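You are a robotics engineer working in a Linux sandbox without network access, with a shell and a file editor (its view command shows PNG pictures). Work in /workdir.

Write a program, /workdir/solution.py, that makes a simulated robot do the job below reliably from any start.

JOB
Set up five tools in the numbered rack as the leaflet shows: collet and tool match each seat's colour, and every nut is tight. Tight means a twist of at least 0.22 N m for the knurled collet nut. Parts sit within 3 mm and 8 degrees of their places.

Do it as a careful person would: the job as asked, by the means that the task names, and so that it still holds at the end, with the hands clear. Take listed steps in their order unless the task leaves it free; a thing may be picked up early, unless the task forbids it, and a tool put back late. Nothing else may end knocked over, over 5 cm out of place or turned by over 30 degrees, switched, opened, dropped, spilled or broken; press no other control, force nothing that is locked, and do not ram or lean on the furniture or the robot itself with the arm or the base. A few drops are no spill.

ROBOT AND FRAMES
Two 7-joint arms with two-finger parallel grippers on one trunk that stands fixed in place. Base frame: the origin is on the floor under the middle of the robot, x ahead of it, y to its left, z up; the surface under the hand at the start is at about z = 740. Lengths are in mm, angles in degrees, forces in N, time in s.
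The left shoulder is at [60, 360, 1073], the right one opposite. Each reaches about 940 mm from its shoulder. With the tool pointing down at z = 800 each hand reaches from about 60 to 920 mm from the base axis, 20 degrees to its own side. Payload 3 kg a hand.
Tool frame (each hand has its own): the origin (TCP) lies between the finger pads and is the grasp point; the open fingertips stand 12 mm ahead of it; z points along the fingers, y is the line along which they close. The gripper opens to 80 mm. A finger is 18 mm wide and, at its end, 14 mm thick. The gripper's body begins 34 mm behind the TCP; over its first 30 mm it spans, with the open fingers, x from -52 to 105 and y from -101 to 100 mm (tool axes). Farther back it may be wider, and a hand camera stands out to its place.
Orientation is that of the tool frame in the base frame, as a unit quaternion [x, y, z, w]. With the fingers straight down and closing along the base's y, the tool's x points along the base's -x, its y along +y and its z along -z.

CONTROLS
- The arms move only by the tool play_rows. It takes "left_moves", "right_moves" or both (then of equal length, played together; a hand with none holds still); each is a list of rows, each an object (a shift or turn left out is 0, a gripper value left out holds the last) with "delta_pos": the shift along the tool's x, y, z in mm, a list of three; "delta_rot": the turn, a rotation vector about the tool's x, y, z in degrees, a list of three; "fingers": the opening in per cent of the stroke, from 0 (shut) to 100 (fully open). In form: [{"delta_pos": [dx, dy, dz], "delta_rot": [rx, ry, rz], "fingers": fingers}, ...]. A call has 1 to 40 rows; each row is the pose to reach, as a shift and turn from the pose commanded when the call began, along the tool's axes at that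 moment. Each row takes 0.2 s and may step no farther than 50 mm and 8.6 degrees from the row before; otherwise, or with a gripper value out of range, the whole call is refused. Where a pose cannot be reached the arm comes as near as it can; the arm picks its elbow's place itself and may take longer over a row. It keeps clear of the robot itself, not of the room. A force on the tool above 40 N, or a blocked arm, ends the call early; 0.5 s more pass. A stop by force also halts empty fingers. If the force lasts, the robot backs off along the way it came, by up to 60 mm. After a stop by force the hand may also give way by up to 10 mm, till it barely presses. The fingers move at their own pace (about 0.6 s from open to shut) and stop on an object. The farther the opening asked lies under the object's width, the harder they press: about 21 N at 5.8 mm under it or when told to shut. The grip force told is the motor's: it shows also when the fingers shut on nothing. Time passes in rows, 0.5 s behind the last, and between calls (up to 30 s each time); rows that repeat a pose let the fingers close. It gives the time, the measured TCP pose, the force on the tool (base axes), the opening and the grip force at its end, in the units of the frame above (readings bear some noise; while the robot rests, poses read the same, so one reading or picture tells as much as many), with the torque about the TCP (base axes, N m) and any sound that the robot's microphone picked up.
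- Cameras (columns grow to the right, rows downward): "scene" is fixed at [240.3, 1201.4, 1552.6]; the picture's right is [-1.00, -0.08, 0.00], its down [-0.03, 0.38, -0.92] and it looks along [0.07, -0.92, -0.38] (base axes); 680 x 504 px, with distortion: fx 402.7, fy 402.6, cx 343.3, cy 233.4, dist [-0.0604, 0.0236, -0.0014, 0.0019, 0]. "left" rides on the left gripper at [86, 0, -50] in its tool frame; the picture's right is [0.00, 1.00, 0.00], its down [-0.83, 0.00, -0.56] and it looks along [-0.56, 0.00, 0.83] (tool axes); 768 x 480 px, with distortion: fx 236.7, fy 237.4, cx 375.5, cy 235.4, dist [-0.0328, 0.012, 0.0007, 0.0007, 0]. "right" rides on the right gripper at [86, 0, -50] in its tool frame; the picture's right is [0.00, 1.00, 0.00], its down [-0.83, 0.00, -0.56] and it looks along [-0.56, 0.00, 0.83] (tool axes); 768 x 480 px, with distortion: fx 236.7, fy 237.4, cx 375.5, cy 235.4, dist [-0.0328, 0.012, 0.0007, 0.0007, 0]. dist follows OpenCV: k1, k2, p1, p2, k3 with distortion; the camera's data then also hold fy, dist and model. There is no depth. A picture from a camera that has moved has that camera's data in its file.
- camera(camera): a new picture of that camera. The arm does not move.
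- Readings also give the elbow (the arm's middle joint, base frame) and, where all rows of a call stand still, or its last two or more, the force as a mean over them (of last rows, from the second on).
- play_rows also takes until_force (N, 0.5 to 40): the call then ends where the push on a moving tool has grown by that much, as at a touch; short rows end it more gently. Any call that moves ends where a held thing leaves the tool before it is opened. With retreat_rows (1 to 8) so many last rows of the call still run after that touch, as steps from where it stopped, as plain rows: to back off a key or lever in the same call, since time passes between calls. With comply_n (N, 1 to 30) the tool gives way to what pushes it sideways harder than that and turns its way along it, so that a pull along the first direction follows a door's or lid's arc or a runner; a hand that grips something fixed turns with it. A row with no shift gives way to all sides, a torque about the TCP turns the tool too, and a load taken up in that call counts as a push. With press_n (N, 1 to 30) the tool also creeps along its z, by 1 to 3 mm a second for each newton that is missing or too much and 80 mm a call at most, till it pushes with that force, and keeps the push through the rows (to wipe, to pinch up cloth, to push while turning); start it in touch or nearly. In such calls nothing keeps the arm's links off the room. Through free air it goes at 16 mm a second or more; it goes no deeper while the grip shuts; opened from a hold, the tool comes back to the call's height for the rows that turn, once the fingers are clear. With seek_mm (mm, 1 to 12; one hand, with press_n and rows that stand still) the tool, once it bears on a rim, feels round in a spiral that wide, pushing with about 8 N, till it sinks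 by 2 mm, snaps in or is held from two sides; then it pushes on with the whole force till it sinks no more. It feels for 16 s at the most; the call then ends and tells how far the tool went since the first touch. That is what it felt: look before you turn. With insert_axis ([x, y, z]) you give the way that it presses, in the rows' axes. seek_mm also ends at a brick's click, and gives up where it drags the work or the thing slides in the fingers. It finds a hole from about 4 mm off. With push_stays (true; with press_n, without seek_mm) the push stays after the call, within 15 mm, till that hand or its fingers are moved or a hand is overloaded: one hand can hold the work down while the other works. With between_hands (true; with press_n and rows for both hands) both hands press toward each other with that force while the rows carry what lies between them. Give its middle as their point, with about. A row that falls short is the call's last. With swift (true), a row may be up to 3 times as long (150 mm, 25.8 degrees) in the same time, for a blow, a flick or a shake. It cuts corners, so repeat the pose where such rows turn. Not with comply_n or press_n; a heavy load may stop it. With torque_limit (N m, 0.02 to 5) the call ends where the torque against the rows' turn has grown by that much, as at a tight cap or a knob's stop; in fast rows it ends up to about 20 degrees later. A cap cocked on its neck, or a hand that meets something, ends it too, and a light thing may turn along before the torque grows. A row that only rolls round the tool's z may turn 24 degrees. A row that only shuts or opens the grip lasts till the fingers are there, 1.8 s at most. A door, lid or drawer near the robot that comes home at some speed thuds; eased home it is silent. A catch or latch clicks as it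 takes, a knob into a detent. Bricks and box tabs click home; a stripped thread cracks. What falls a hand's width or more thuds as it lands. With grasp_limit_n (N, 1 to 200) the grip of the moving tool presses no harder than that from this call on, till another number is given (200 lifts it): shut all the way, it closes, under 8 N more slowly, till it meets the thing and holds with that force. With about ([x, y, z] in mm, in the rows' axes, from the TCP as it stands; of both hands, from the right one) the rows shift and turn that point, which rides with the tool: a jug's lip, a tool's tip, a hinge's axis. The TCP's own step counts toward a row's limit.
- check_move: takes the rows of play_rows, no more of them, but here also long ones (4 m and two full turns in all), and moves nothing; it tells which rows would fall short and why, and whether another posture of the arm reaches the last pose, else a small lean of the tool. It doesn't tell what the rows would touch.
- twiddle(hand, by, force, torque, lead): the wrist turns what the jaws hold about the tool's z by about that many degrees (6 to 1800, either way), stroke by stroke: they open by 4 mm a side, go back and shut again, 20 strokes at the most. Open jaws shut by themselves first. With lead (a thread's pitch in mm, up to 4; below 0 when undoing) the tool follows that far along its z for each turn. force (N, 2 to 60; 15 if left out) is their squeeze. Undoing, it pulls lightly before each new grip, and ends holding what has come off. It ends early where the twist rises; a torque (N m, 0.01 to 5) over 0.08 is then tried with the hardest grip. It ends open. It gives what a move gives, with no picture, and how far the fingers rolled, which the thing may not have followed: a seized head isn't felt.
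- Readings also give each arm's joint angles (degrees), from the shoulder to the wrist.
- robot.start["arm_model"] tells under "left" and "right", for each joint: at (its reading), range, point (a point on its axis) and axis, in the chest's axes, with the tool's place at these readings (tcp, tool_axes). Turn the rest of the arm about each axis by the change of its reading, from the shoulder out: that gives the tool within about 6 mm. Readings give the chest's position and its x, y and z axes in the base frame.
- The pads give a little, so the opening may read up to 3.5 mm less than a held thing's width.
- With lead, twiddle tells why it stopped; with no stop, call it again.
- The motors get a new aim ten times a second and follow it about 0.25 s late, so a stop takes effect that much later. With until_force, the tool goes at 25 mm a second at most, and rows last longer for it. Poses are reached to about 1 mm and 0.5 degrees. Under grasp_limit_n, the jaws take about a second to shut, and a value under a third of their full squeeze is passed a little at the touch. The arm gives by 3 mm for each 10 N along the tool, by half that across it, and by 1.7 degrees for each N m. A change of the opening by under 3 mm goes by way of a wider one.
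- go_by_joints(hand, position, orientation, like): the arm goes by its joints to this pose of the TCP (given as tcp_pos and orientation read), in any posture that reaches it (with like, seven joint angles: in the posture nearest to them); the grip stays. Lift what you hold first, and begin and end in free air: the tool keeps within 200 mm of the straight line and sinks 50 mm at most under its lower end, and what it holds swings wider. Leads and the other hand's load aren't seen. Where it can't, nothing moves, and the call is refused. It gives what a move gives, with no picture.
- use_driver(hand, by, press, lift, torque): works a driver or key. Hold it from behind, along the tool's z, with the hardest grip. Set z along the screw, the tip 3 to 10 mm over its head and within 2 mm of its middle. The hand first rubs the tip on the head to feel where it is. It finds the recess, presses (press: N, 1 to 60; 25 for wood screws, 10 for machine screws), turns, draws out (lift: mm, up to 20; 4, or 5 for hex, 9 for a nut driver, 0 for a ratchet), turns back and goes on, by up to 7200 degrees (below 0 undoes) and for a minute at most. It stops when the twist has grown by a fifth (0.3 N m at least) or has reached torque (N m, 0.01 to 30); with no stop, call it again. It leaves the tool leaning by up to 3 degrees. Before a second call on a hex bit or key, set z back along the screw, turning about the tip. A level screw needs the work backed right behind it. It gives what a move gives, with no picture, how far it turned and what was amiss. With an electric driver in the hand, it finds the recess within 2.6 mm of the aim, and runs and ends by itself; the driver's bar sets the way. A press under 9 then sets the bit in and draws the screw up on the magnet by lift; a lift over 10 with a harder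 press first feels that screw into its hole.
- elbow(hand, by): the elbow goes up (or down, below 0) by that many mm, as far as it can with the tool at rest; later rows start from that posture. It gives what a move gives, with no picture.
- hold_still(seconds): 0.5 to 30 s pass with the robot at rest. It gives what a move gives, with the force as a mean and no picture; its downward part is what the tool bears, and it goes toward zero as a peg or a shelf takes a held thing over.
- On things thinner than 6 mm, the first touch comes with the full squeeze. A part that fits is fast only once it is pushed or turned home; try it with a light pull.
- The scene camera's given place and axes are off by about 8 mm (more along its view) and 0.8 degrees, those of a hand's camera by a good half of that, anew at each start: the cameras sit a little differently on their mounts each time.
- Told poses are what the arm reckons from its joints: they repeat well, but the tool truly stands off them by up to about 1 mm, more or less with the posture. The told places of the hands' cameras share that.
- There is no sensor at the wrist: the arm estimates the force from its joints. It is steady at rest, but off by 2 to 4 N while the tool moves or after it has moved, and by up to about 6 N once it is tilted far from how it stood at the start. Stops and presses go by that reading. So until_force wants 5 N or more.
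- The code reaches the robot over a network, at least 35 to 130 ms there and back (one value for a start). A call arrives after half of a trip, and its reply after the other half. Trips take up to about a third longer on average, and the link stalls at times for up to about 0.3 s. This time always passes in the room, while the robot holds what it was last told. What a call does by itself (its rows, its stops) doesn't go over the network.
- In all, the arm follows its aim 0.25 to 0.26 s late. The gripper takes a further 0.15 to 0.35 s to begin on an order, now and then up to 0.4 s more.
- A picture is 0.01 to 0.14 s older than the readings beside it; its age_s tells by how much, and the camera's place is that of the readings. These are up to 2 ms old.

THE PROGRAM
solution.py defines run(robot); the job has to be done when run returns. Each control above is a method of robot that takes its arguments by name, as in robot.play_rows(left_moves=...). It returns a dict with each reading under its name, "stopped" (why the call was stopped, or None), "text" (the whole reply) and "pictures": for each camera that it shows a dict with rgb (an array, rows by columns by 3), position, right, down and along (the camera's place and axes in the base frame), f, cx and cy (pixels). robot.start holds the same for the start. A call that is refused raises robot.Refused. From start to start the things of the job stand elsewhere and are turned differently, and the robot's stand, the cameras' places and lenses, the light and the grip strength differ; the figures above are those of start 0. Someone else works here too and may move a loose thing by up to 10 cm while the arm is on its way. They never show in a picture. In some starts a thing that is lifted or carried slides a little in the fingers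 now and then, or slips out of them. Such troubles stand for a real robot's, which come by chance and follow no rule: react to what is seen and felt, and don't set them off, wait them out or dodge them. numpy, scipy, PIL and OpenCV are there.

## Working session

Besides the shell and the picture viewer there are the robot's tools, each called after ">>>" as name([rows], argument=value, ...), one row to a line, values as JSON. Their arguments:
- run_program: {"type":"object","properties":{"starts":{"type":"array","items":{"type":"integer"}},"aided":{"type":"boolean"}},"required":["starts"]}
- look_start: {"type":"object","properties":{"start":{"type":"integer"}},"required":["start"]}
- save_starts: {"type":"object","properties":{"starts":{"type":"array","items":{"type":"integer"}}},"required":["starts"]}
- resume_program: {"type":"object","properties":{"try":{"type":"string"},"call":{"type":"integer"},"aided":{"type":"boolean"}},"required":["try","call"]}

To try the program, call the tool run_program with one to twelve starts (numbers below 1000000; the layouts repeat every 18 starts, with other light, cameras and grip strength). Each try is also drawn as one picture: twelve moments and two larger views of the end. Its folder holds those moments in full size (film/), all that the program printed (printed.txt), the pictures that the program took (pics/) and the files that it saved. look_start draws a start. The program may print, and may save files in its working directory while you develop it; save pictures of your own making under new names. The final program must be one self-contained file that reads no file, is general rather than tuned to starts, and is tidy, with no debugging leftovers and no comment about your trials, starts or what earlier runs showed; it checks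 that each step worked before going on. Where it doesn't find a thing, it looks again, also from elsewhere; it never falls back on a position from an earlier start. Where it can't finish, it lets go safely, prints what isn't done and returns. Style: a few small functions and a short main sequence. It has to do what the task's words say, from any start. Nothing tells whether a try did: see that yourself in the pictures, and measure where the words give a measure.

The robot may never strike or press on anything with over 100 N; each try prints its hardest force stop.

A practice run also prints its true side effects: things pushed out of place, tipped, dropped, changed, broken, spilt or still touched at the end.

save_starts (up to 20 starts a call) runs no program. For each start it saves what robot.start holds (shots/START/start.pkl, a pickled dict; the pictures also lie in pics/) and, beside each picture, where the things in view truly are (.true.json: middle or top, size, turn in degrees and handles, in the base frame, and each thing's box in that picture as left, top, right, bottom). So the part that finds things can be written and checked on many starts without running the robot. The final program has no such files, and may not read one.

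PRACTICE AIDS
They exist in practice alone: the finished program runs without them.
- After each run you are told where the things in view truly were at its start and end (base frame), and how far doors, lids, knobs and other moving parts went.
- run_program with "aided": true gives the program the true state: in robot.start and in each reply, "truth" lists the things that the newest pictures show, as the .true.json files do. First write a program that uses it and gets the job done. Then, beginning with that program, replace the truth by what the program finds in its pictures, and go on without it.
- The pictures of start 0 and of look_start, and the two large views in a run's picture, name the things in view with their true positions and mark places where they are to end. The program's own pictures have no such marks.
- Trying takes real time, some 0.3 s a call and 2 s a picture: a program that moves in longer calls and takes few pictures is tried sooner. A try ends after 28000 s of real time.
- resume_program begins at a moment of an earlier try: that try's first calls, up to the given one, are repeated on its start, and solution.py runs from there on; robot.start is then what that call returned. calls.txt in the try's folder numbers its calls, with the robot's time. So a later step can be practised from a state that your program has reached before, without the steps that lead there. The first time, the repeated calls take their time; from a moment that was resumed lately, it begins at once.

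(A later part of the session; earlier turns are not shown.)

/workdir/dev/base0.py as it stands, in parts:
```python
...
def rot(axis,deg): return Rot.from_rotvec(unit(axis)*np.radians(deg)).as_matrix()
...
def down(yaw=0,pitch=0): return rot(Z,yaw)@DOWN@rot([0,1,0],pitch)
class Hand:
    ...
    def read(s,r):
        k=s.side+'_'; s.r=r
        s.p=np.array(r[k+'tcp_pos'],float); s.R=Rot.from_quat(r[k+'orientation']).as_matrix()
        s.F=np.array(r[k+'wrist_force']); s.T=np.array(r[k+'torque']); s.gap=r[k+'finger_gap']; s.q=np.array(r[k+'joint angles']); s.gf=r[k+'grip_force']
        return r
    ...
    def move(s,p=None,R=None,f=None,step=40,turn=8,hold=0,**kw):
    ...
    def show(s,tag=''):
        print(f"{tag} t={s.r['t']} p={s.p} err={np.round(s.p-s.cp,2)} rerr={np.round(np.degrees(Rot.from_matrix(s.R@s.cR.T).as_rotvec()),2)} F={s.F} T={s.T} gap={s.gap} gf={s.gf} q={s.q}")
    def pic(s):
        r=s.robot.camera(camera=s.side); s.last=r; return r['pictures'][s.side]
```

>>> run_program(starts=[0], aided=true)

```text
start 0: the program ran to its end; ended at 40 s after 40 calls; force stops 0; side effects: none; picture: runs/002_start0/film.png
truly, at the start (base frame, mm): tool holder middle [452.0, 386.0, 760.0], turned 91.0 degrees; red collet middle [886.0, -175.0, 756.0], turned -80.0 degrees; red banded ball mill middle [705.0, -151.0, 781.0], turned -90.0 degrees; tool holder middle [474.0, 225.0, 762.0], turned 168.0 degrees; yellow collet middle [833.0, 123.0, 756.0], turned 91.0 degrees; yellow banded spot drill middle [657.0, -151.0, 781.0], turned -90.0 degrees; tool holder middle [773.0, 361.0, 761.0], turned 79.0 degrees; green collet middle [709.0, 10.0, 756.0], turned -137.0 degrees; green banded chamfer mill middle [753.0,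 -151.0, 781.0], turned -90.0 degrees; tool holder middle [817.0, 317.0, 760.0], turned 13.0 degrees; blue collet middle [533.0, 77.0, 756.0], turned -172.0 degrees; blue banded twist drill middle [801.0, -151.0, 781.0], turned -90.0 degrees; tool holder middle [809.0, 250.0, 762.0], turned -53.0 degrees; white collet middle [714.0, 202.0, 756.0], turned -123.0 degrees; white banded end mill middle [609.0, -151.0, 781.0], turned -90.0 degrees; knurled collet nut middle [622.0, -337.0, 752.0], turned 80.0 degrees
truly, at the end (base frame, mm): tool holder middle [452.0, 386.0, 760.0], turned 91.0 degrees; red collet middle [886.0, -175.0, 756.0], turned -80.0 degrees; red banded ball mill middle [705.0, -151.0, 781.0], turned -90.0 degrees; tool holder middle [474.0, 225.0, 762.0], turned 168.0 degrees; yellow collet middle [833.0, 123.0, 756.0], turned 91.0 degrees; yellow banded spot drill middle [657.0, -151.0, 781.0], turned -90.0 degrees; tool holder middle [773.0, 361.0, 761.0], turned 79.0 degrees; green collet middle [709.0, 10.0, 756.0], turned -137.0 degrees; green banded chamfer mill middle [753.0, -151.0, 781.0], turned -90.0 degrees; tool holder middle [817.0, 317.0, 760.0], turned 13.0 degrees; blue collet middle [533.0, 77.0, 756.0], turned -172.0 degrees; blue banded twist drill middle [801.0, -151.0, 781.0], turned -90.0 degrees; tool holder middle [809.0, 250.0, 762.0], turned -53.0 degrees; white collet middle [714.0, 202.0, 756.0], turned -123.0 degrees; white banded end mill middle [609.0, -151.0, 781.0], turned -90.0 degrees; knurled collet nut middle [622.0, -337.0, 752.0], turned 80.0 degrees
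uld fall short': 'row 1 (row 1: the arm is stretched; short by 261.0 mm and 55.0 degrees; no clear posture reaches the last pose from here)', 'truth': [{'name': 'tool holder', 'centre': [452.0, 386.0, 760.0], 'size': [43.0, 46.0, 122.0], 'yaw': 91.0, 'tilt': 76, 'foot_top_z': [724.0, 795.0]}, {'name': 'red collet', 'centre': [886.0, -175.0, 756.0], 'size': [19.0, 19.0, 32.0], 'yaw': -80.0, 'tilt': 0, 'foot_top_z': [740.0, 772.0]}, {'name': 'red banded ball mill', 'centre': [705.0, -151.0, 781.0], 'size': [8.0, 8.0, 75.0], 'yaw': -90.0, 'tilt': 0, 'foot_top_z': [744.0, 819.0]}, {'name': 'tool holder', 'centre': [474.0, 225.0, 762.0], 'size': [43.0, 46.0, 122.0], 'yaw': 168.0, 'tilt': 90, 'foot_top_z': [740.0, 783.0]}, {'name': 'yellow collet', 'centre': [833.0, 123.0, 756.0], 'size': [19.0, 19.0, 32.0], 'yaw': 91.0, 'tilt': 0, 'foot_top_z': [740.0, 772.0]}, {'name': 'yellow banded spot drill', 'centre': [657.0, -151.0, 781.0], 'size': [6.0, 6.0, 75.0], 'yaw': -90.0, 'tilt': 0, 'foot_top_z': [744.0, 819.0]}, {'name': 'tool holder', 'centre': [773.0, 361.0, 761.0], 'size': [43.0, 46.0, 122.0], 'yaw': 79.0, 'tilt': 75, 'foot_top_z': [714.0, 807.0]}, {'name': 'green collet', 'centre': [709.0, 10.0, 756.0], 'size': [19.0, 19.0, 32.0], 'yaw': -137.0, 'tilt': 0, 'foot_top_z': [740.0, 772.0]}, {'name': 'green banded chamfer mill', 'centre': [753.0, -151.0, 781.0], 'size': [12.0, 12.0, 75.0], 'yaw': -90.0, 'tilt': 0, 'foot_top_z': [744.0, 819.0]}, {'name': 'tool holder', 'centre': [817.0, 317.0, 760.0], 'size': [43.0, 46.0, 122.0], 'yaw': 13.0, 'tilt': 76, 'foot_top_z': [724.0, 795.0]}, {'name': 'blue collet', 'centre': [533.0, 77.0, 756.0], 'size': [19.0, 19.0, 32.0], 'yaw': -172.0, 'tilt': 0, 'foot_top_z': [740.0, 772.0]}, {'name': 'blue banded twist drill', 'centre': [801.0, -151.0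, 781.0], 'size': [7.0, 7.0, 75.0], 'yaw': -90.0, 'tilt': 0, 'foot_top_z': [744.0, 819.0]}, {'name': 'tool holder', 'centre': [809.0, 250.0, 762.0], 'size': [43.0, 46.0, 122.0], 'yaw': -53.0, 'tilt': 90, 'foot_top_z': [740.0, 783.0]}, {'name': 'white collet', 'centre': [714.0, 202.0, 756.0], 'size': [19.0, 19.0, 32.0], 'yaw': -123.0, 'tilt': 0, 'foot_top_z': [740.0, 772.0]}, {'name': 'white banded end mill', 'centre': [609.0, -151.0, 781.0], 'size': [10.0, 10.0, 75.0], 'yaw': -90.0, 'tilt': 0, 'foot_top_z': [744.0, 819.0]}, {'name': 'knurled collet nut', 'centre': [622.0, -337.0, 752.0], 'size': [34.0, 34.0, 24.0], 'yaw': 80.0, 'tilt': 0, 'foot_top_z': [740.0, 764.0]}], 'pictures': {}}
```

```bash
cd /workdir; ls runs/002_start0 runs/002_start0/pics | head -80 | tr '\n' ' '; cut -c1-330 runs/002_start0/printed.txt | head -70; head -5 runs/002_start0/calls.txt | cut -c1-300
```

```text
runs/002_start0: calls.txt film film.png pics printed.txt solution.py  runs/002_start0/pics: 000_left.json 000_left.png 000_right.json 000_right.png 000_scene.json 000_scene.png 002_left.json 002_left.png 004_left.json 004_left.png 006_left.json 006_left.png 009_left.json 009_left.png 011_left.json 011_left.png 013_left.json 013_left.png 016_left.json 016_left.png 018_left.json 018_left.png 021_left.json 021_left.png 024_right.json 024_right.png 027_right.json 027_right.png 029_right.json 029_right.png 031_right.json 031_right.png 034_right.json 034_right.png 036_right.json 036_right.png 038_right.json 038_right.png 041_right.json 041_right.png 043_right.json 043_right.png 045_right.json 045_right.png ['Refused', 'start']
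/workdir/runs/002_start0
1.0604360103607178
t: 2.2
left_tcp_pos: [700.0, 249.2, 1000.5]
left_orientation: [-0.001, 0.957, 0.0, -0.292]
left_wrist_force: [1.2, -0.3, -0.4]
left_torque: [-0.04, 0.26, -0.08]
left_finger_gap: 79.9
left_grip_force: 0.0
left_joint angles: [5.4, 51.2, 5.6, 49.0, 1.3, 113.4, 10.4]
left_elbow: [356.0, 324.2, 1206.9]
right_tcp_pos: [614.2, -183.7, 1032.0]
right_orientation: [0.0, 1.0, 0.0, 0.002]
right_wrist_force: [-0.1, -0.2, 0.7]
right_torque: [0.05, 0.07, -0.05]
right_finger_gap: 79.9
right_grip_force: 0.1
right_joint angles: [13.0, 7.9, 4.9, 114.6, -0.9, 57.4, 18.3]
right_elbow: [180.1, -325.1, 1375.1]
left joints allow a turn about the tool's z of: [230.0, -120.0]
chest position: [-0.1, 0.1, 1072.9]
chest axes: [[1.0, -0.0001, 0.0001], [0.0001, 1.0, 0.0], [-0.0001, 0.0, 1.0]]
['stopped', 'text', 't', 'left_tcp_pos', 'left_orientation', 'left_wrist_force', 'left_torque', 'left_finger_gap', 'left_grip_force', 'left_joint angles', 'left_elbow', 'right_tcp_pos', 'right_orientation', 'right_wrist_force', 'right_torque', 'right_finger_gap', 'right_grip_force', 'right_joint angles', 'right_elbow', "left joi
 t=2.2 p=[ 700.   249.2 1000.5] err=[ 0.  -0.8  0.5] rerr=[ 0.03 -0.06  0.11] F=[ 1.2 -0.3 -0.4] T=[-0.04  0.26 -0.08] gap=79.9 gf=0.0 q=[  5.4  51.2   5.6  49.    1.3 113.4  10.4]
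0.9903790950775146 taken ['stopped', 'text', 'taken', 'truth', 'pictures']
[{'name': 'tool holder', 'centre': [452.0, 386.0, 760.0], 'size': [43.0, 46.0, 122.0], 'yaw': 91.0, 'tilt': 76, 'foot_top_z': [724.0, 795.0]}, {'name': 'red collet', 'centre': [886.0, -175.0, 756.0], 'size': [19.0, 19.0, 32.0], 'yaw': -80.0, 'tilt': 0, 'foot_top_z': [740.0, 772.0]}, {'name': 'red banded ball mill', 'centre': [70
 t=3.4 p=[699.4 249.5 900.4] err=[-0.6 -0.5  0.4] rerr=[ 0.11  0.08 -0.03] F=[ 0.5 -0.4  1.8] T=[-0.08 -0.1  -0.02] gap=79.9 gf=0.1 q=[  5.3  54.1   5.2  58.6   1.1 101.    9.5]
 t=4.8 p=[640.3 280.  860.7] err=[0.3 0.  0.7] rerr=[-0.01  0.1  -0.11] F=[ 0.4  0.2 -1.5] T=[-0.08  0.13  0.  ] gap=79.9 gf=0.1 q=[  3.6  27.8   4.2 111.1  -0.8  51.2   7.9]
 t=6.0 p=[559.2 224.4 829.7] err=[-0.8 -0.6 -0.3] rerr=[ 0.22 -0.2  -0.06] F=[ 0.8 -0.4  0.3] T=[ 0.06  0.18 -0.01] gap=79.9 gf=0.0 q=[  6.4  31.7   7.2 109.6   2.9  68.1  11.7]
 t=7.5 p=[539.9 386.2 830.4] err=[-0.1  0.2  0.4] rerr=[-0.14 -0.09 -0.08] F=[ 0.1 -1.   0.8] T=[ 0.24  0.04 -0.02] gap=79.9 gf=0.0 q=[ -3.2  26.9   0.6 117.4  -1.7  65.6  -1.6]
 t=9.2 p=[451.9 385.2 810. ] err=[-0.1 -0.8  0. ] rerr=[ 0.25 -0.21 -0.21] F=[ 0.7 -0.8 -0.1] T=[0.07 0.16 0.  ] gap=79.9 gf=0.0 q=[ -6.5  10.5   3.  162.2   2.   -2.9  -5.7]
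 t=12.1 p=[474.3 225.2 814.7] err=[ 0.3  0.2 -0.3] rerr=[ 0.06 -0.01  0.08] F=[ 0.9 -1.9 -1. ] T=[0.23 0.2  0.1 ] gap=79.9 gf=0.1 q=[ 81.2  25.9 -54.  145.6  27.8  26.2  93.5]
 t=15.1 p=[519.9 224.4 900.8] err=[-0.1 -0.6  0.8] rerr=[ 0.11  0.   -0.11] F=[ 0.9 -0.3 -1.5] T=[0.07 0.3  0.  ] gap=79.9 gf=0.0 q=[ 62.1   7.  -44.9 141.2   8.6  34.1  10.2]
 t=17.3 p=[ 799.6  199.4 1000.3] err=[-0.4 -0.6  0.3] rerr=[ 0.02  0.02 -0.23] F=[-0.4 -1.6  1.5] T=[0.19 0.15 0.16] gap=79.9 gf=0.0 q=[ 38.3  41.6 -35.6  78.4  24.7  57.8   0.1]
 t=21.5 p=[ 699.6 -199.7 1000.1] err=[-0.4  0.3  0.1] rerr=[-0.08 -0.06  0.14] F=[-1.5 -0.6 -0.1] T=[ 0.09  0.1  -0.07] gap=79.9 gf=0.0 q=[  9.8  55.3   4.5  41.9   4.  115.9  13.9]
 t=24.4 p=[ 622.6 -336.4  794.6] err=[ 0.6  0.6 -0.4] rerr=[-0.    0.23  0.11] F=[-1.2  0.   0.9] T=[ 0.1  -0.17 -0.06] gap=79.9 gf=0.0 q=[ 2.500e+00  2.970e+01 -1.000e-01  1.234e+02  1.000e-01  2.710e+01
  2.200e+00]
 t=25.6 p=[ 622.4 -336.6  899.4] err=[ 0.4  0.4 -0.6] rerr=[0.   0.11 0.11] F=[ 0.  -0.3 -0.6] T=[0.   0.06 0.05] gap=79.9 gf=0.0 q=[ 2.500e+00  1.650e+01 -1.000e-01  1.244e+02  1.000e-01  3.920e+01
  2.300e+00]
 t=29.1 p=[533.3  76.1 900.1] err=[ 0.3 -0.9  0.1] rerr=[ 0.11  0.11 -0.11] F=[-0.2  1.3  0.8] T=[-0.29  0.11 -0.05] gap=79.9 gf=0.1 q=[ 32.9  28.4  10.5 105.7  -6.7  46.5  46.9]
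 t=31.1 p=[533.1  76.8 799.6] err=[ 0.1 -0.2 -0.4] rerr=[ 0.11  0.11 -0.11] F=[ 0.4 -0.3  0.5] T=[ 0.05  0.   -0.02] gap=79.9 gf=0.0 q=[ 34.4  39.2   8.6 104.8  -8.9  36.7  48.4]
 t=32.2 p=[532.6  76.2 900.2] err=[-0.4 -0.8  0.2] rerr=[ 0.11  0.11 -0.11] F=[-1.2 -0.7 -0.6] T=[-0.04 -0.19 -0.05] gap=79.9 gf=0.1 q=[ 33.2  28.3  10.4 105.8  -6.6  46.4  47. ]
 t=35.4 p=[ 656.6 -151.5  900.5] err=[-0.4 -0.5  0.5] rerr=[-0.24  0.08 -0.16] F=[0.3 0.5 0.5] T=[-0.06  0.13  0.04] gap=79.9 gf=0.2 q=[  0.3  27.9  20.5 108.2 -13.3  46.3 -62. ]
 t=36.4 p=[ 656.5 -151.2  840. ] err=[-0.5 -0.2  0. ] rerr=[-0.24  0.08 -0.16] F=[ 0.8 -0.3  0.7] T=[0.04 0.16 0.04] gap=79.9 gf=0.1 q=[  1.8  34.3  18.4 108.2 -16.3  40.3 -60.1]
 t=37.6 p=[ 752.3 -151.4  840.1] err=[-0.7 -0.4  0.1] rerr=[-0.16  0.32 -0.16] F=[-0.4  0.5 -0.1] T=[-0.15  0.    0.06] gap=79.9 gf=0.0 q=[  3.8  48.5  16.9  82.1 -16.2  52.1 -64.5]
 t=39.7 p=[ 705.1 -189.2  859.7] err=[ 0.1  0.8 -0.3] rerr=[ 0.08 -0.08 -0.02] F=[ 1.3 -1.3  0.6] T=[ 0.25  0.06 -0.03] gap=79.9 gf=0.0 q=[-25.1  43.2  39.  104.4   7.2  37.  -91. ]
{'stopped': None, 'text': 'right hand would fall short: row 1 (row 1: the arm is stretched; short by 261.0 mm and 55.0 degrees; no clear posture reaches the last pose from here)', 'right hand would fall short': 'row 1 (row 1: the arm is stretched; short by 261.0 mm and 55.0 degrees; no clear posture reaches the last pose from he
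1 2.2 s play_rows
2 2.2 s camera
3 3.4 s play_rows
4 3.4 s camera
5 4.8 s play_rows
```

```bash
cd /workdir; cat > mont.py <<'E'
import sys
from PIL import Image, ImageDraw
out=sys.argv[1]; cols=int(sys.argv[2]); sc=float(sys.argv[3]); fs=sys.argv[4:]
ims=[Image.open(f).convert('RGB') for f in fs]
w=int(max(i.width for i in ims)*sc); h=int(max(i.height for i in ims)*sc)
M=Image.new('RGB',(w*cols,h*((len(ims)+cols-1)//cols)))
for k,i in enumerate(ims):
    i=i.resize((int(i.width*sc),int(i.height*sc)),Image.LANCZOS); ImageDraw.Draw(i).text((3,3),fs[k].split('/')[-1],fill=(255,0,255))
    M.paste(i,((k%cols)*w,(k//cols)*h))
M.save(out)
E
cd runs/002_start0/pics; python3 /workdir/mont.py /workdir/v/a.png 2 1 002_left.png 004_left.png 006_left.png 009_left.png 011_left.png 013_left.png 016_left.png 021_left.png;  python3 /workdir/mont.py /workdir/v/b.png 2 1 024_right.png 027_right.png 034_right.png 041_right.png 043_right.png 045_right.png
```

```text
(no output)
```

View /workdir/v/a.png

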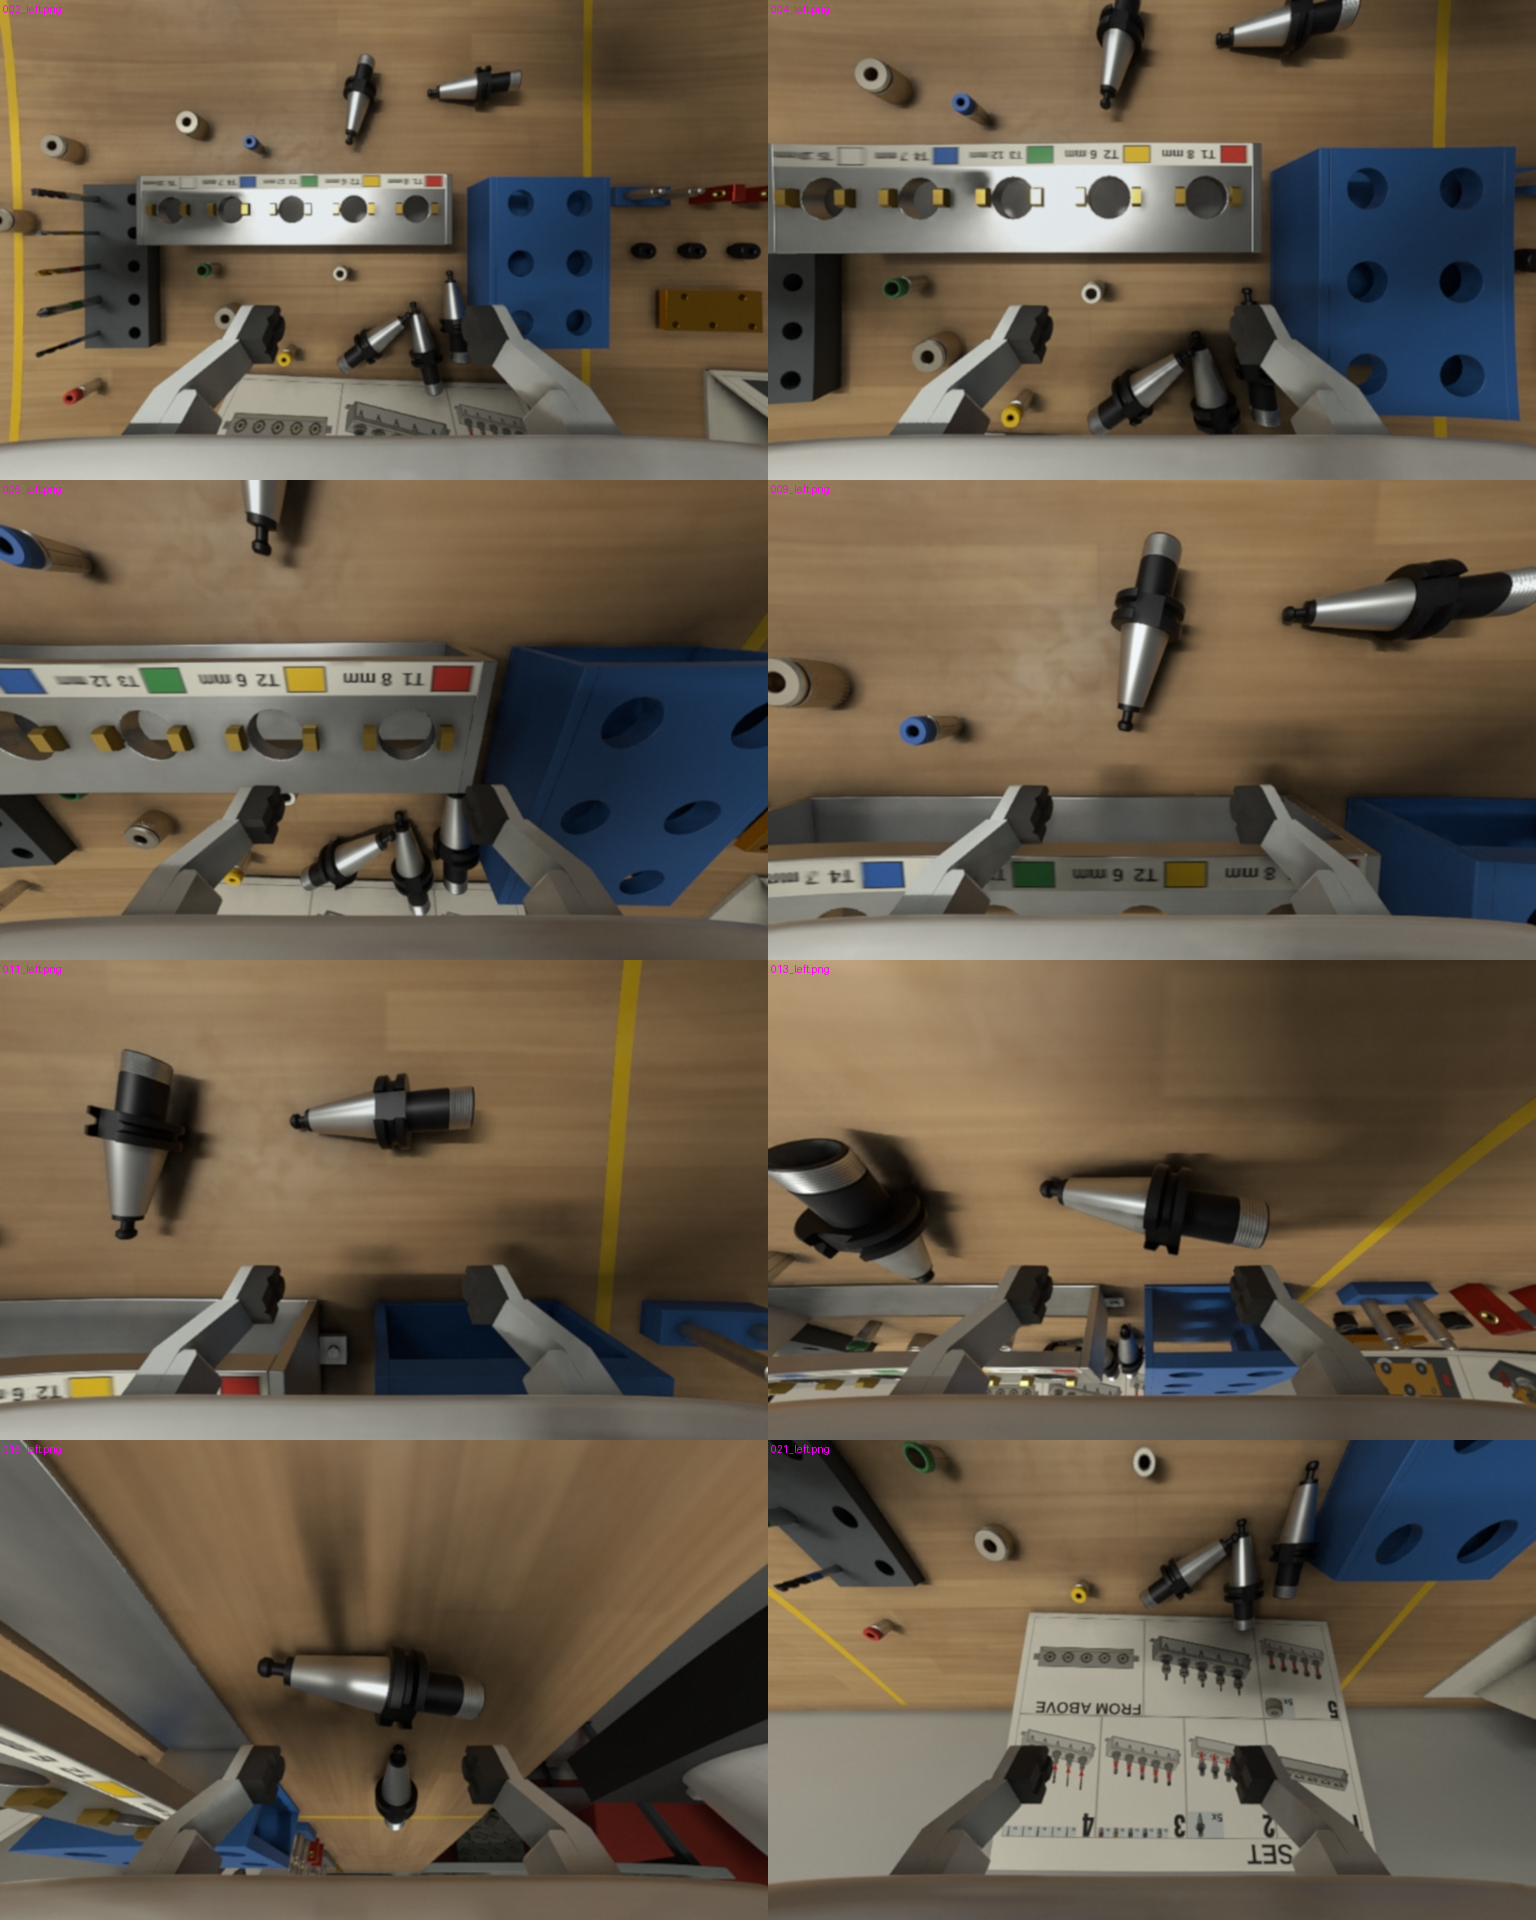

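View /workdir/v/b.png

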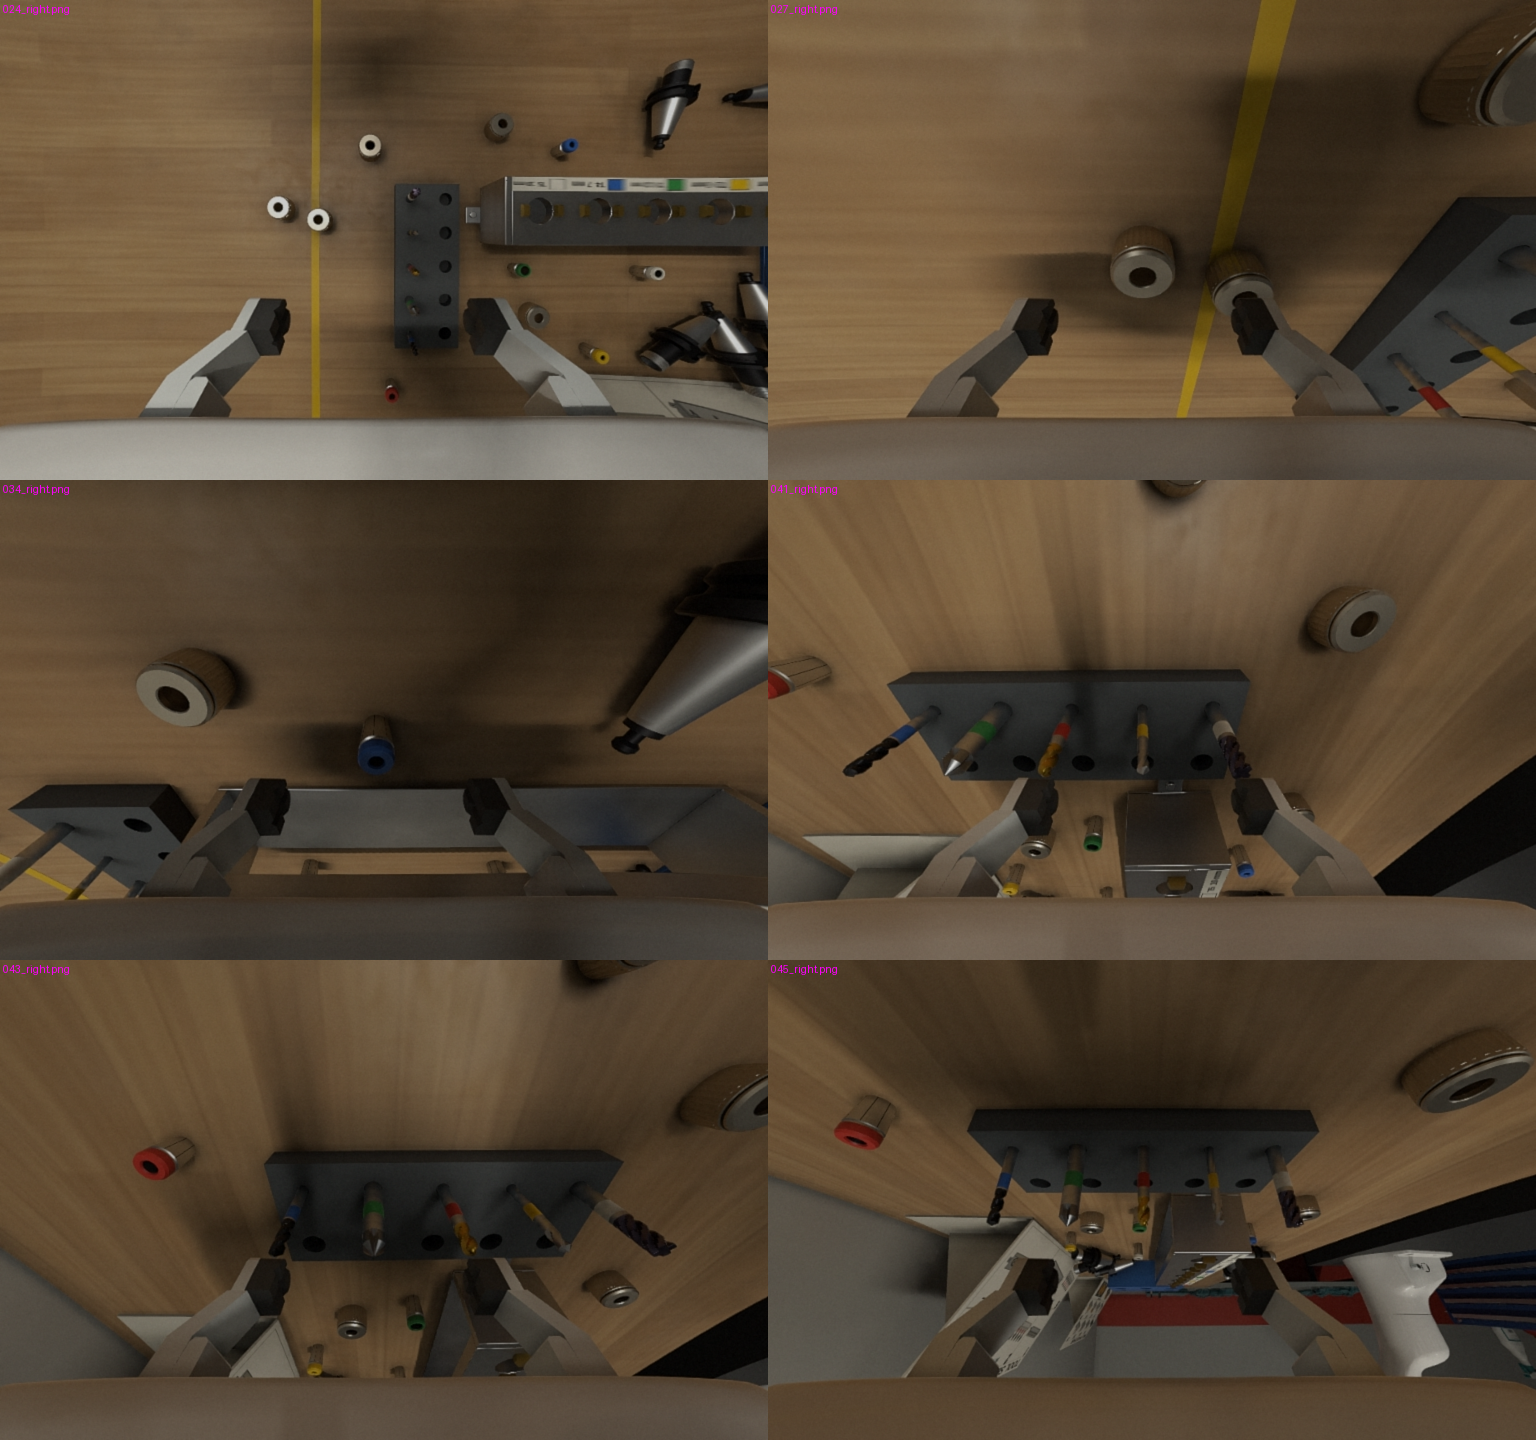

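```bash
cd /workdir; cat > dev/kin0.py <<'E'
class Chain:
    def __init__(s,model,start):
        C=np.array(start['chest axes']).T; o=np.array(start['chest position'])
        s.at=np.array(model['at']); s.lo,s.hi=np.array(model['range']).T
        s.points=np.array(model['point'])@C.T+o; a=np.array(model['axis'])@C.T; s.axes=a/np.linalg.norm(a,axis=1)[:,None]
        s.tcp=C@np.array(model['tcp'])+o; s.tool=Rot.from_matrix(C@np.array(model['tool_axes']).T).as_matrix()
    def fk(s,q):
        q=np.atleast_2d(q); n=len(q); R=np.tile(np.eye(3),(n,1,1)); t=np.zeros((n,3)); P=[];A=[]
        for j in range(7):
            pj=R@s.points[j]+t; P.append(pj); A.append(R@s.axes[j])
            R=R@Rot.from_rotvec(np.radians(q[:,j]-s.at[j])[:,None]*s.axes[j]).as_matrix()
            t=pj-R@s.points[j]
        return R@s.tcp+t,R@s.tool,np.stack(P,1),np.stack(A,1)
    def ik(s,p,R,q0,it=60):
        p=np.atleast_2d(p); R=R.reshape(-1,3,3); q=np.broadcast_to(q0,(len(p),7)).copy()
        for k in range(it):
            tp,tR,P,A=s.fk(q)
            e=np.hstack([(p-tp)/300,Rot.from_matrix(R@tR.transpose(0,2,1)).as_rotvec()])
            J=np.concatenate([np.cross(A,tp[:,None]-P)/300,A],2).transpose(0,2,1)
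            Ji=J.transpose(0,2,1)@np.linalg.inv(J@J.transpose(0,2,1)+1e-3*np.eye(6))
            g=np.zeros_like(q); g[:,2]=-np.radians(q[:,2])*0.3*(k<it-8)
            dq=(Ji@(e-(J@g[...,None])[...,0])[...,None])[...,0]+g
            dq/=np.maximum(1,np.abs(dq).max(1)/0.3)[:,None]
            q=np.clip(q+np.degrees(dq),s.lo+3,s.hi-3)
        return q,np.linalg.norm(e,axis=1)
E
cat > dev/e2.py <<'E'
def run(robot):
    np.set_printoptions(suppress=True,linewidth=200)
    L=Hand(robot,'left'); R=Hand(robot,'right'); D=[]
    def snap(h,tag):
        D.append(dict(side=h.side,tag=tag,pic=h.pic(),p=h.p,R=h.R,q=h.q,gap=h.gap,r={k:v for k,v in h.r.items() if k not in('pictures','truth')}))
    def go(h,p,o,q0=None):
        q,e=h.k.ik(np.array(p,float),o,h.q if q0 is None else q0); t=time.time()
        try: h.read(robot.go_by_joints(hand=h.side,position=list(map(float,p)),orientation=Rot.from_matrix(o).as_quat().tolist(),like=q[0].tolist()))
        except robot.Refused as x: print('refused',x); return
        h.cp=np.array(p,float); h.cR=o; h.show('go'); print('   ik',q[0].round(1),e.round(4),'fk err',(h.k.fk(h.q)[0][0]-h.p).round(1),round(time.time()-t,1))
    for h,sg in((L,1),(R,-1)):
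        h.k=Chain(robot.start['arm_model'][h.side],robot.start)
    go(R,[450,-400,1050],down())
    for h,y in((L,250),(R,0)):
        for p,o in [([600,y,950],down(0,0)),([600,y,950],down(-70,0)),([600,y,950],down(-140,0)),([600,y,950],down(70,0)),([680,y,950],down(0,30)),([540,y,950],down(0,-20)),([620,y+120,950],down(0,10)),([620,y-120,950],down(0,10)),([620,y,1080],down(0,10)),([640,y,880],down(0,10))]:
            go(h,p,o); snap(h,'cal')
        for g in (40,0):
            h.move(f=g); snap(h,'fing')
        h.move(f=80)
        h.move([600,y,1000]); go(h,[450,400 if h is L else -400,1050],down())
    # look at the left hand with the right camera
    side=rot([1,0,0],56)@down(90,0)
    go(R,[500,-130,1130],side)
    for yaw in (0,-45,-90,-135,-180,45,90):
        go(L,[500,130,1000],down(yaw,0),np.array([20,10,0,120,0,50,20+yaw])); R.read(L.r); snap(R,'hand')
    pickle.dump(D,open('D.pkl','wb'))
E
cat dev/base0.py dev/kin0.py dev/e2.py > solution.py
python3 - <<'E'
import pickle,numpy as np
from scipy.spatial.transform import Rotation as Rot
np.set_printoptions(suppress=True,precision=3,linewidth=200)
for s in range(18):
    d=pickle.load(open(f'/workdir/shots/{s}/start.pkl','rb'))
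    o=[]
    for h in('left','right'):
        R=Rot.from_quat(d[h+'_orientation']).as_matrix(); p=d['pictures'][h]
        o+=[(R.T@(p['position']-d[h+'_tcp_pos'])).round(1),R.T@p['along']]
    print(s,*o,p['cx'],p['cy'],p['dist'][:2])
E
```

```text
0 [ 86.1   0.3 -50.6] [-0.563  0.001  0.827] [ 85.5   0.3 -50.7] [-0.561 -0.     0.828] 375.5 235.4 [-0.033  0.012]
1 [ 86.7   0.2 -51. ] [-0.56  -0.     0.828] [ 86.4   0.8 -50.6] [-0.562 -0.001  0.827] 375.5 235.4 [-0.033  0.012]
2 [ 86.1  -0.4 -51.1] [-0.563 -0.001  0.826] [ 86.6  -0.4 -50.5] [-0.563  0.     0.826] 375.5 235.4 [-0.033  0.012]
3 [ 86.4   0.2 -50.9] [-0.563  0.001  0.827] [ 81.8   0.7 -44. ] [-0.563  0.001  0.827] 375.5 235.4 [-0.033  0.012]
4 [ 85.8   0.4 -50.9] [-0.561 -0.001  0.828] [ 86.    0.2 -50.3] [-0.561 -0.001  0.828] 375.5 235.4 [-0.033  0.012]
5 [ 85.9   0.  -50.8] [-0.561 -0.001  0.828] [ 86.    0.  -50.6] [-0.562 -0.     0.827] 375.5 235.4 [-0.033  0.012]
6 [ 86.6   0.2 -50.8] [-0.562  0.002  0.827] [ 86.3   0.1 -50.6] [-0.561  0.002  0.828] 375.5 235.4 [-0.033  0.012]
7 [ 86.7   0.3 -50.9] [-0.56  -0.001  0.828] [ 86.3   0.4 -50.8] [-0.561  0.     0.828] 375.5 235.4 [-0.033  0.012]
8 [ 86.   -0.3 -50.9] [-0.563  0.001  0.827] [ 86.   -0.3 -50.5] [-0.564  0.002  0.826] 375.5 235.4 [-0.033  0.012]
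9 [ 86.4   0.3 -51. ] [-0.561 -0.     0.828] [ 86.5   0.3 -51.1] [-0.561 -0.001  0.828] 375.5 235.4 [-0.033  0.012]
10 [ 85.5  -0.3 -51. ] [-0.562  0.001  0.827] [ 85.9  -0.3 -50.5] [-0.562 -0.001  0.827] 375.5 235.4 [-0.033  0.012]
11 [ 84.6   0.3 -50.1] [-0.563  0.     0.827] [ 85.9  -0.  -50.7] [-0.564 -0.     0.826] 375.5 235.4 [-0.033  0.012]
12 [ 86.   -0.7 -51.1] [-0.561 -0.     0.828] [ 86.1  -0.6 -50.6] [-0.562 -0.     0.827] 375.5 235.4 [-0.033  0.012]
13 [ 86.1   0.2 -51.1] [-0.56   0.001  0.828] [ 86.1   0.4 -50.9] [-0.561  0.001  0.828] 375.5 235.4 [-0.033  0.012]
14 [ 85.8  -0.6 -51.1] [-0.563 -0.001  0.827] [ 86.3  -0.7 -50.8] [-0.563 -0.     0.827] 375.5 235.4 [-0.033  0.012]
15 [ 86.2   0.2 -50.6] [-0.562  0.     0.827] [ 85.9   0.3 -50.6] [-0.561  0.     0.828] 375.5 235.4 [-0.033  0.012]
16 [ 86.3   0.6 -50.6] [-0.561  0.001  0.828] [ 86.    0.3 -50.7] [-0.561  0.     0.828] 375.5 235.4 [-0.033  0.012]
17 [ 86.5   0.9 -50.9] [-0.562  0.001  0.827] [ 86.2   0.6 -50.5] [-0.563  0.001  0.827] 375.5 235.4 [-0.033  0.012]
```

>>> run_program(starts=[0], aided=true)

```text
start 0: the program ran to its end; ended at 90 s after 70 calls; force stops 0; side effects: none; picture: runs/003_start0/film.png
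truly, at the start (base frame, mm): tool holder middle [452.0, 386.0, 760.0], turned 91.0 degrees; red collet middle [886.0, -175.0, 756.0], turned -80.0 degrees; red banded ball mill middle [705.0, -151.0, 781.0], turned -90.0 degrees; tool holder middle [474.0, 225.0, 762.0], turned 168.0 degrees; yellow collet middle [833.0, 123.0, 756.0], turned 91.0 degrees; yellow banded spot drill middle [657.0, -151.0, 781.0], turned -90.0 degrees; tool holder middle [773.0, 361.0, 761.0], turned 79.0 degrees; green collet middle [709.0, 10.0, 756.0], turned -137.0 degrees; green banded chamfer mill middle [753.0, -151.0, 781.0], turned -90.0 degrees; tool holder middle [817.0, 317.0, 760.0], turned 13.0 degrees; blue collet middle [533.0, 77.0, 756.0], turned -172.0 degrees; blue banded twist drill middle [801.0, -151.0, 781.0], turned -90.0 degrees; tool holder middle [809.0, 250.0, 762.0], turned -53.0 degrees; white collet middle [714.0, 202.0, 756.0], turned -123.0 degrees; white banded end mill middle [609.0, -151.0, 781.0], turned -90.0 degrees; knurled collet nut middle [622.0, -337.0, 752.0], turned 80.0 degrees
truly, at the end (base frame, mm): tool holder middle [452.0, 386.0, 760.0], turned 91.0 degrees; red collet middle [886.0, -175.0, 756.0], turned -80.0 degrees; red banded ball mill middle [705.0, -151.0, 781.0], turned -90.0 degrees; tool holder middle [474.0, 225.0, 762.0], turned 168.0 degrees; yellow collet middle [833.0, 123.0, 756.0], turned 91.0 degrees; tool holder middle [773.0, 361.0, 761.0], turned 79.0 degrees; green collet middle [709.0, 10.0, 756.0], turned -137.0 degrees; green banded chamfer mill middle [753.0, -151.0, 781.0], turned -90.0 degrees; tool holder middle [817.0, 317.0, 760.0], turned 13.0 degrees; blue collet middle [533.0, 77.0,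 756.0], turned -172.0 degrees; blue banded twist drill middle [801.0, -151.0, 781.0], turned -90.0 degrees; tool holder middle [809.0, 250.0, 762.0], turned -53.0 degrees; white collet middle [714.0, 202.0, 756.0], turned -123.0 degrees; white banded end mill middle [609.0, -151.0, 781.0], turned -90.0 degrees; knurled collet nut middle [622.0, -337.0, 752.0], turned 80.0 degrees; knurled collet nut middle [534.0, -207.0, 752.0], turned -43.0 degrees
62.4 28. ]
   ik [30.6 40.6  0.  85.8  5.7 62.3 27.6] [0.] fk err [ 0.9 -0.3  0.6] 0.5
go t=66.8 p=[ 450.  -400.1 1050. ] err=[ 0.  -0.1  0. ] rerr=[ 0.   -0.11  0.  ] F=[1.1 1.4 0.1] T=[-0.05  0.27 -0.04] gap=79.9 gf=0.0 q=[ -5.4 -26.   -0.5 148.5  -0.3  57.4  -5.7]
   ik [ -5.9 -26.   -0.  148.4  -0.   57.6  -5.9] [0.] fk err [ 0.3 -0.2 -0.5] 1.0
go t=70.1 p=[ 500.2 -130.3 1130.1] err=[ 0.2 -0.3  0.1] rerr=[-0.08 -0.04  0.25] F=[ 0.3 -0.8 -0.6] T=[ 0.27  0.04 -0.14] gap=79.9 gf=0.0 q=[  14.   -15.6   -1.9  136.6   63.7   63.9 -111.2]
   ik [  12.   -15.6   -0.1  136.7   64.3   64.2 -111.3] [0.] fk err [-0.2 -0.1 -0.1] 1.2
go t=74.2 p=[ 500.   129.7 1000.1] err=[ 0.  -0.3  0.1] rerr=[ 0.11  0.11 -0.11] F=[0.5 0.2 0.7] T=[-0.04  0.14 -0.05] gap=79.9 gf=0.1 q=[ 24.   -3.5   3.6 133.9   0.2  49.7  27.4]
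   ik [ 27.6  -3.5   0.  134.    0.   49.5  27.6] [0.] fk err [-0.   0.4 -0. ] 2.0
go t=76.1 p=[ 500.5  130.5 1000.4] err=[0.5 0.5 0.4] rerr=[ 0.09  0.21 -0.28] F=[ 0.4 -0.8  1.1] T=[ 0.11  0.18 -0.09] gap=79.9 gf=0.1 q=[ 24.9  -3.4   2.6 133.8   0.3  49.8 -18. ]
   ik [ 27.6  -3.5   0.  134.    0.   49.6 -17.4] [0.] fk err [-0.1  0.1 -0.6] 0.7
go t=78.0 p=[ 499.9  130.1 1000.1] err=[-0.1  0.1  0.1] rerr=[ 0.16  0.16 -0.32] F=[-0.2  0.1 -1.1] T=[0.01 0.03 0.09] gap=79.9 gf=0.1 q=[ 25.8  -3.5   1.8 133.8   0.1  49.9 -62.8]
   ik [ 27.6  -3.5   0.  134.    0.   49.6 -62.4] [0.] fk err [0.  0.1 0.5] 0.7
go t=79.9 p=[500.  129.9 999.9] err=[ 0.  -0.1 -0.1] rerr=[-0.09  0.21  0.03] F=[-0.5  0.2  0.1] T=[-0.1   0.02 -0.03] gap=79.9 gf=0.1 q=[  26.8   -3.5    0.8  133.9    0.3   49.7 -107.7]
   ik [  27.6   -3.5    0.   134.     0.    49.6 -107.4] [0.] fk err [-0.2 -0.1  0.2] 0.7
go t=81.7 p=[499.7 130.4 999.7] err=[-0.3  0.4 -0.3] rerr=[-0.23 -0.11  0.11] F=[-0.8 -1.3  0.2] T=[0.16 0.04 0.01] gap=79.9 gf=0.0 q=[  27.8   -3.7   -0.2  134.3    0.2   49.2 -152.5]
   ik [  27.6   -3.5    0.   134.     0.    49.6 -152.4] [0.] fk err [-0.5 -0.1 -0.1] 0.7
go t=87.8 p=[500.  130.1 999.8] err=[ 0.   0.1 -0.2] rerr=[ 0.11  0.04 -0.23] F=[ 0.2 -0.8  0.2] T=[0.08 0.03 0.  ] gap=79.9 gf=0.1 q=[ 19.5  -3.6   8.1 134.    0.5  49.6  72. ]
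   ik [ 27.6  -3.5   0.  134.    0.   49.5  72.6] [0.] fk err [-0.2  0.1  0.3] 2.2
go t=89.7 p=[500.  129.9 999.8] err=[ 0.  -0.1 -0.2] rerr=[-0.16  0.    0.16] F=[ 0.1 -1.8 -0.5] T=[ 0.13  0.17 -0.06] gap=79.9 gf=0.0 q=[ 17.9  -3.6   9.6 134.    0.9  49.5 117.1]
   ik [ 26.9  -3.5   0.7 134.    0.1  49.5 116. ] [0.0273] fk err [0.3 0.4 0.3] 0.7
```

```bash
cd /workdir; cat > dev/vis0.py <<'E'
import numpy as np, cv2, pickle, json
from scipy.spatial.transform import Rotation as Rot
np.set_printoptions(suppress=True,precision=2,linewidth=200)
class View:
    def __init__(s,pic,fix=np.zeros(6)):
        s.pic=pic; s.rgb=np.ascontiguousarray(pic['rgb']); s.K=np.array([[pic['f'],0,pic['cx']],[0,pic.get('fy',pic['f']),pic['cy']],[0,0,1.]]); s.d=np.array(pic['dist'],float)
        s.R0=Rot.from_matrix(np.array([pic['right'],pic['down'],pic['along']]).T).as_matrix(); s.p0=np.array(pic['position'],float); s.fix(fix)
    def fix(s,f):
        s.R=s.R0@Rot.from_rotvec(np.radians(f[3:6])).as_matrix(); s.p=s.p0+s.R0@f[:3]; return s
    def proj(s,P):
        c=(np.asarray(P,float)-s.p)@s.R; z=np.maximum(c[...,2],1); x=c[...,0]/z; y=c[...,1]/z; r=np.minimum(x*x+y*y,6); k1,k2,p1,p2,k3=s.d
        g=1+r*(k1+r*(k2+r*k3))
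        return np.stack([s.K[0,0]*(x*g+2*p1*x*y+p2*(r+2*x*x))+s.K[0,2],s.K[1,1]*(y*g+p1*(r+2*y*y)+2*p2*x*y)+s.K[1,2]],-1)
    def ray(s,uv):
        n=cv2.undistortPointsIter(np.asarray(uv,float).reshape(-1,1,2),s.K,s.d,None,None,(3,30,1e-6)).reshape(-1,2)
        d=np.c_[n,np.ones(len(n))]@s.R.T; return d/np.linalg.norm(d,axis=1)[:,None]
    def hit(s,uv,z):
        d=s.ray(uv); return s.p+d*((z-s.p[2])/d[:,2])[:,None]
    def ortho(s,x0,x1,y0,y1,z,res=1.,img=None):
        X,Y=np.meshgrid(np.arange(x0,x1,res),np.arange(y0,y1,res),indexing='ij')
        uv=s.proj(np.stack([X,Y,np.full_like(X,z)],-1)).astype(np.float32)
        return cv2.remap(s.rgb if img is None else img,uv,None,cv2.INTER_CUBIC)
def load(png):
    j=json.load(open(png[:-4]+'.json')); j['rgb']=cv2.imread(png)[...,::-1].copy(); return j
def save(n,im): cv2.imwrite('/workdir/v/'+n+'.png',im[...,::-1] if im.ndim==3 else im)
def tri(vs,uvs):
    A=np.zeros((3,3));b=np.zeros(3)
    for v,u in zip(vs,uvs):
        d=v.ray(u)[0]; M=np.eye(3)-np.outer(d,d); A+=M; b+=M@v.p
    return np.linalg.solve(A,b)
E
python3 - <<'E'
import sys; sys.path.insert(0,'/workdir/dev')
from vis0 import *
D=pickle.load(open('/workdir/runs/003_start0/D.pkl','rb'))
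H=[d for d in D if d['tag']=='hand']
out=[]
for i,ax in ((0,0),(2,1),(4,0),(6,1)):
    d=H[i]; v=View(d['pic']); p=np.array(d['r']['left_tcp_pos']); R=Rot.from_quat(d['r']['left_orientation']).as_matrix()
    zz,aa=np.meshgrid(np.arange(-290,30,.5),np.arange(-170,170,.5),indexing='ij')
    P=p+zz[...,None]*R[:,2]+aa[...,None]*R[:,ax]
    im=cv2.remap(v.rgb,v.proj(P).astype(np.float32),None,cv2.INTER_CUBIC); im=(255*(im/255)**.6).astype(np.uint8)
    for a in range(-150,170,50):
        for z in range(-250,30,50): cv2.drawMarker(im,(int((a+170)*2),int((z+290)*2)),(255,0,0),0,8)
    print(R.T@(v.p-p))
    out.append(im)
save('a',np.vstack([np.hstack(out[:2]),np.hstack(out[2:])]))
E
```

```text
[  -1.33 -350.12  -88.  ]
[-350.44    2.64  -88.3 ]
[  0.57 351.35 -86.29]
[350.85   0.09 -86.61]
```

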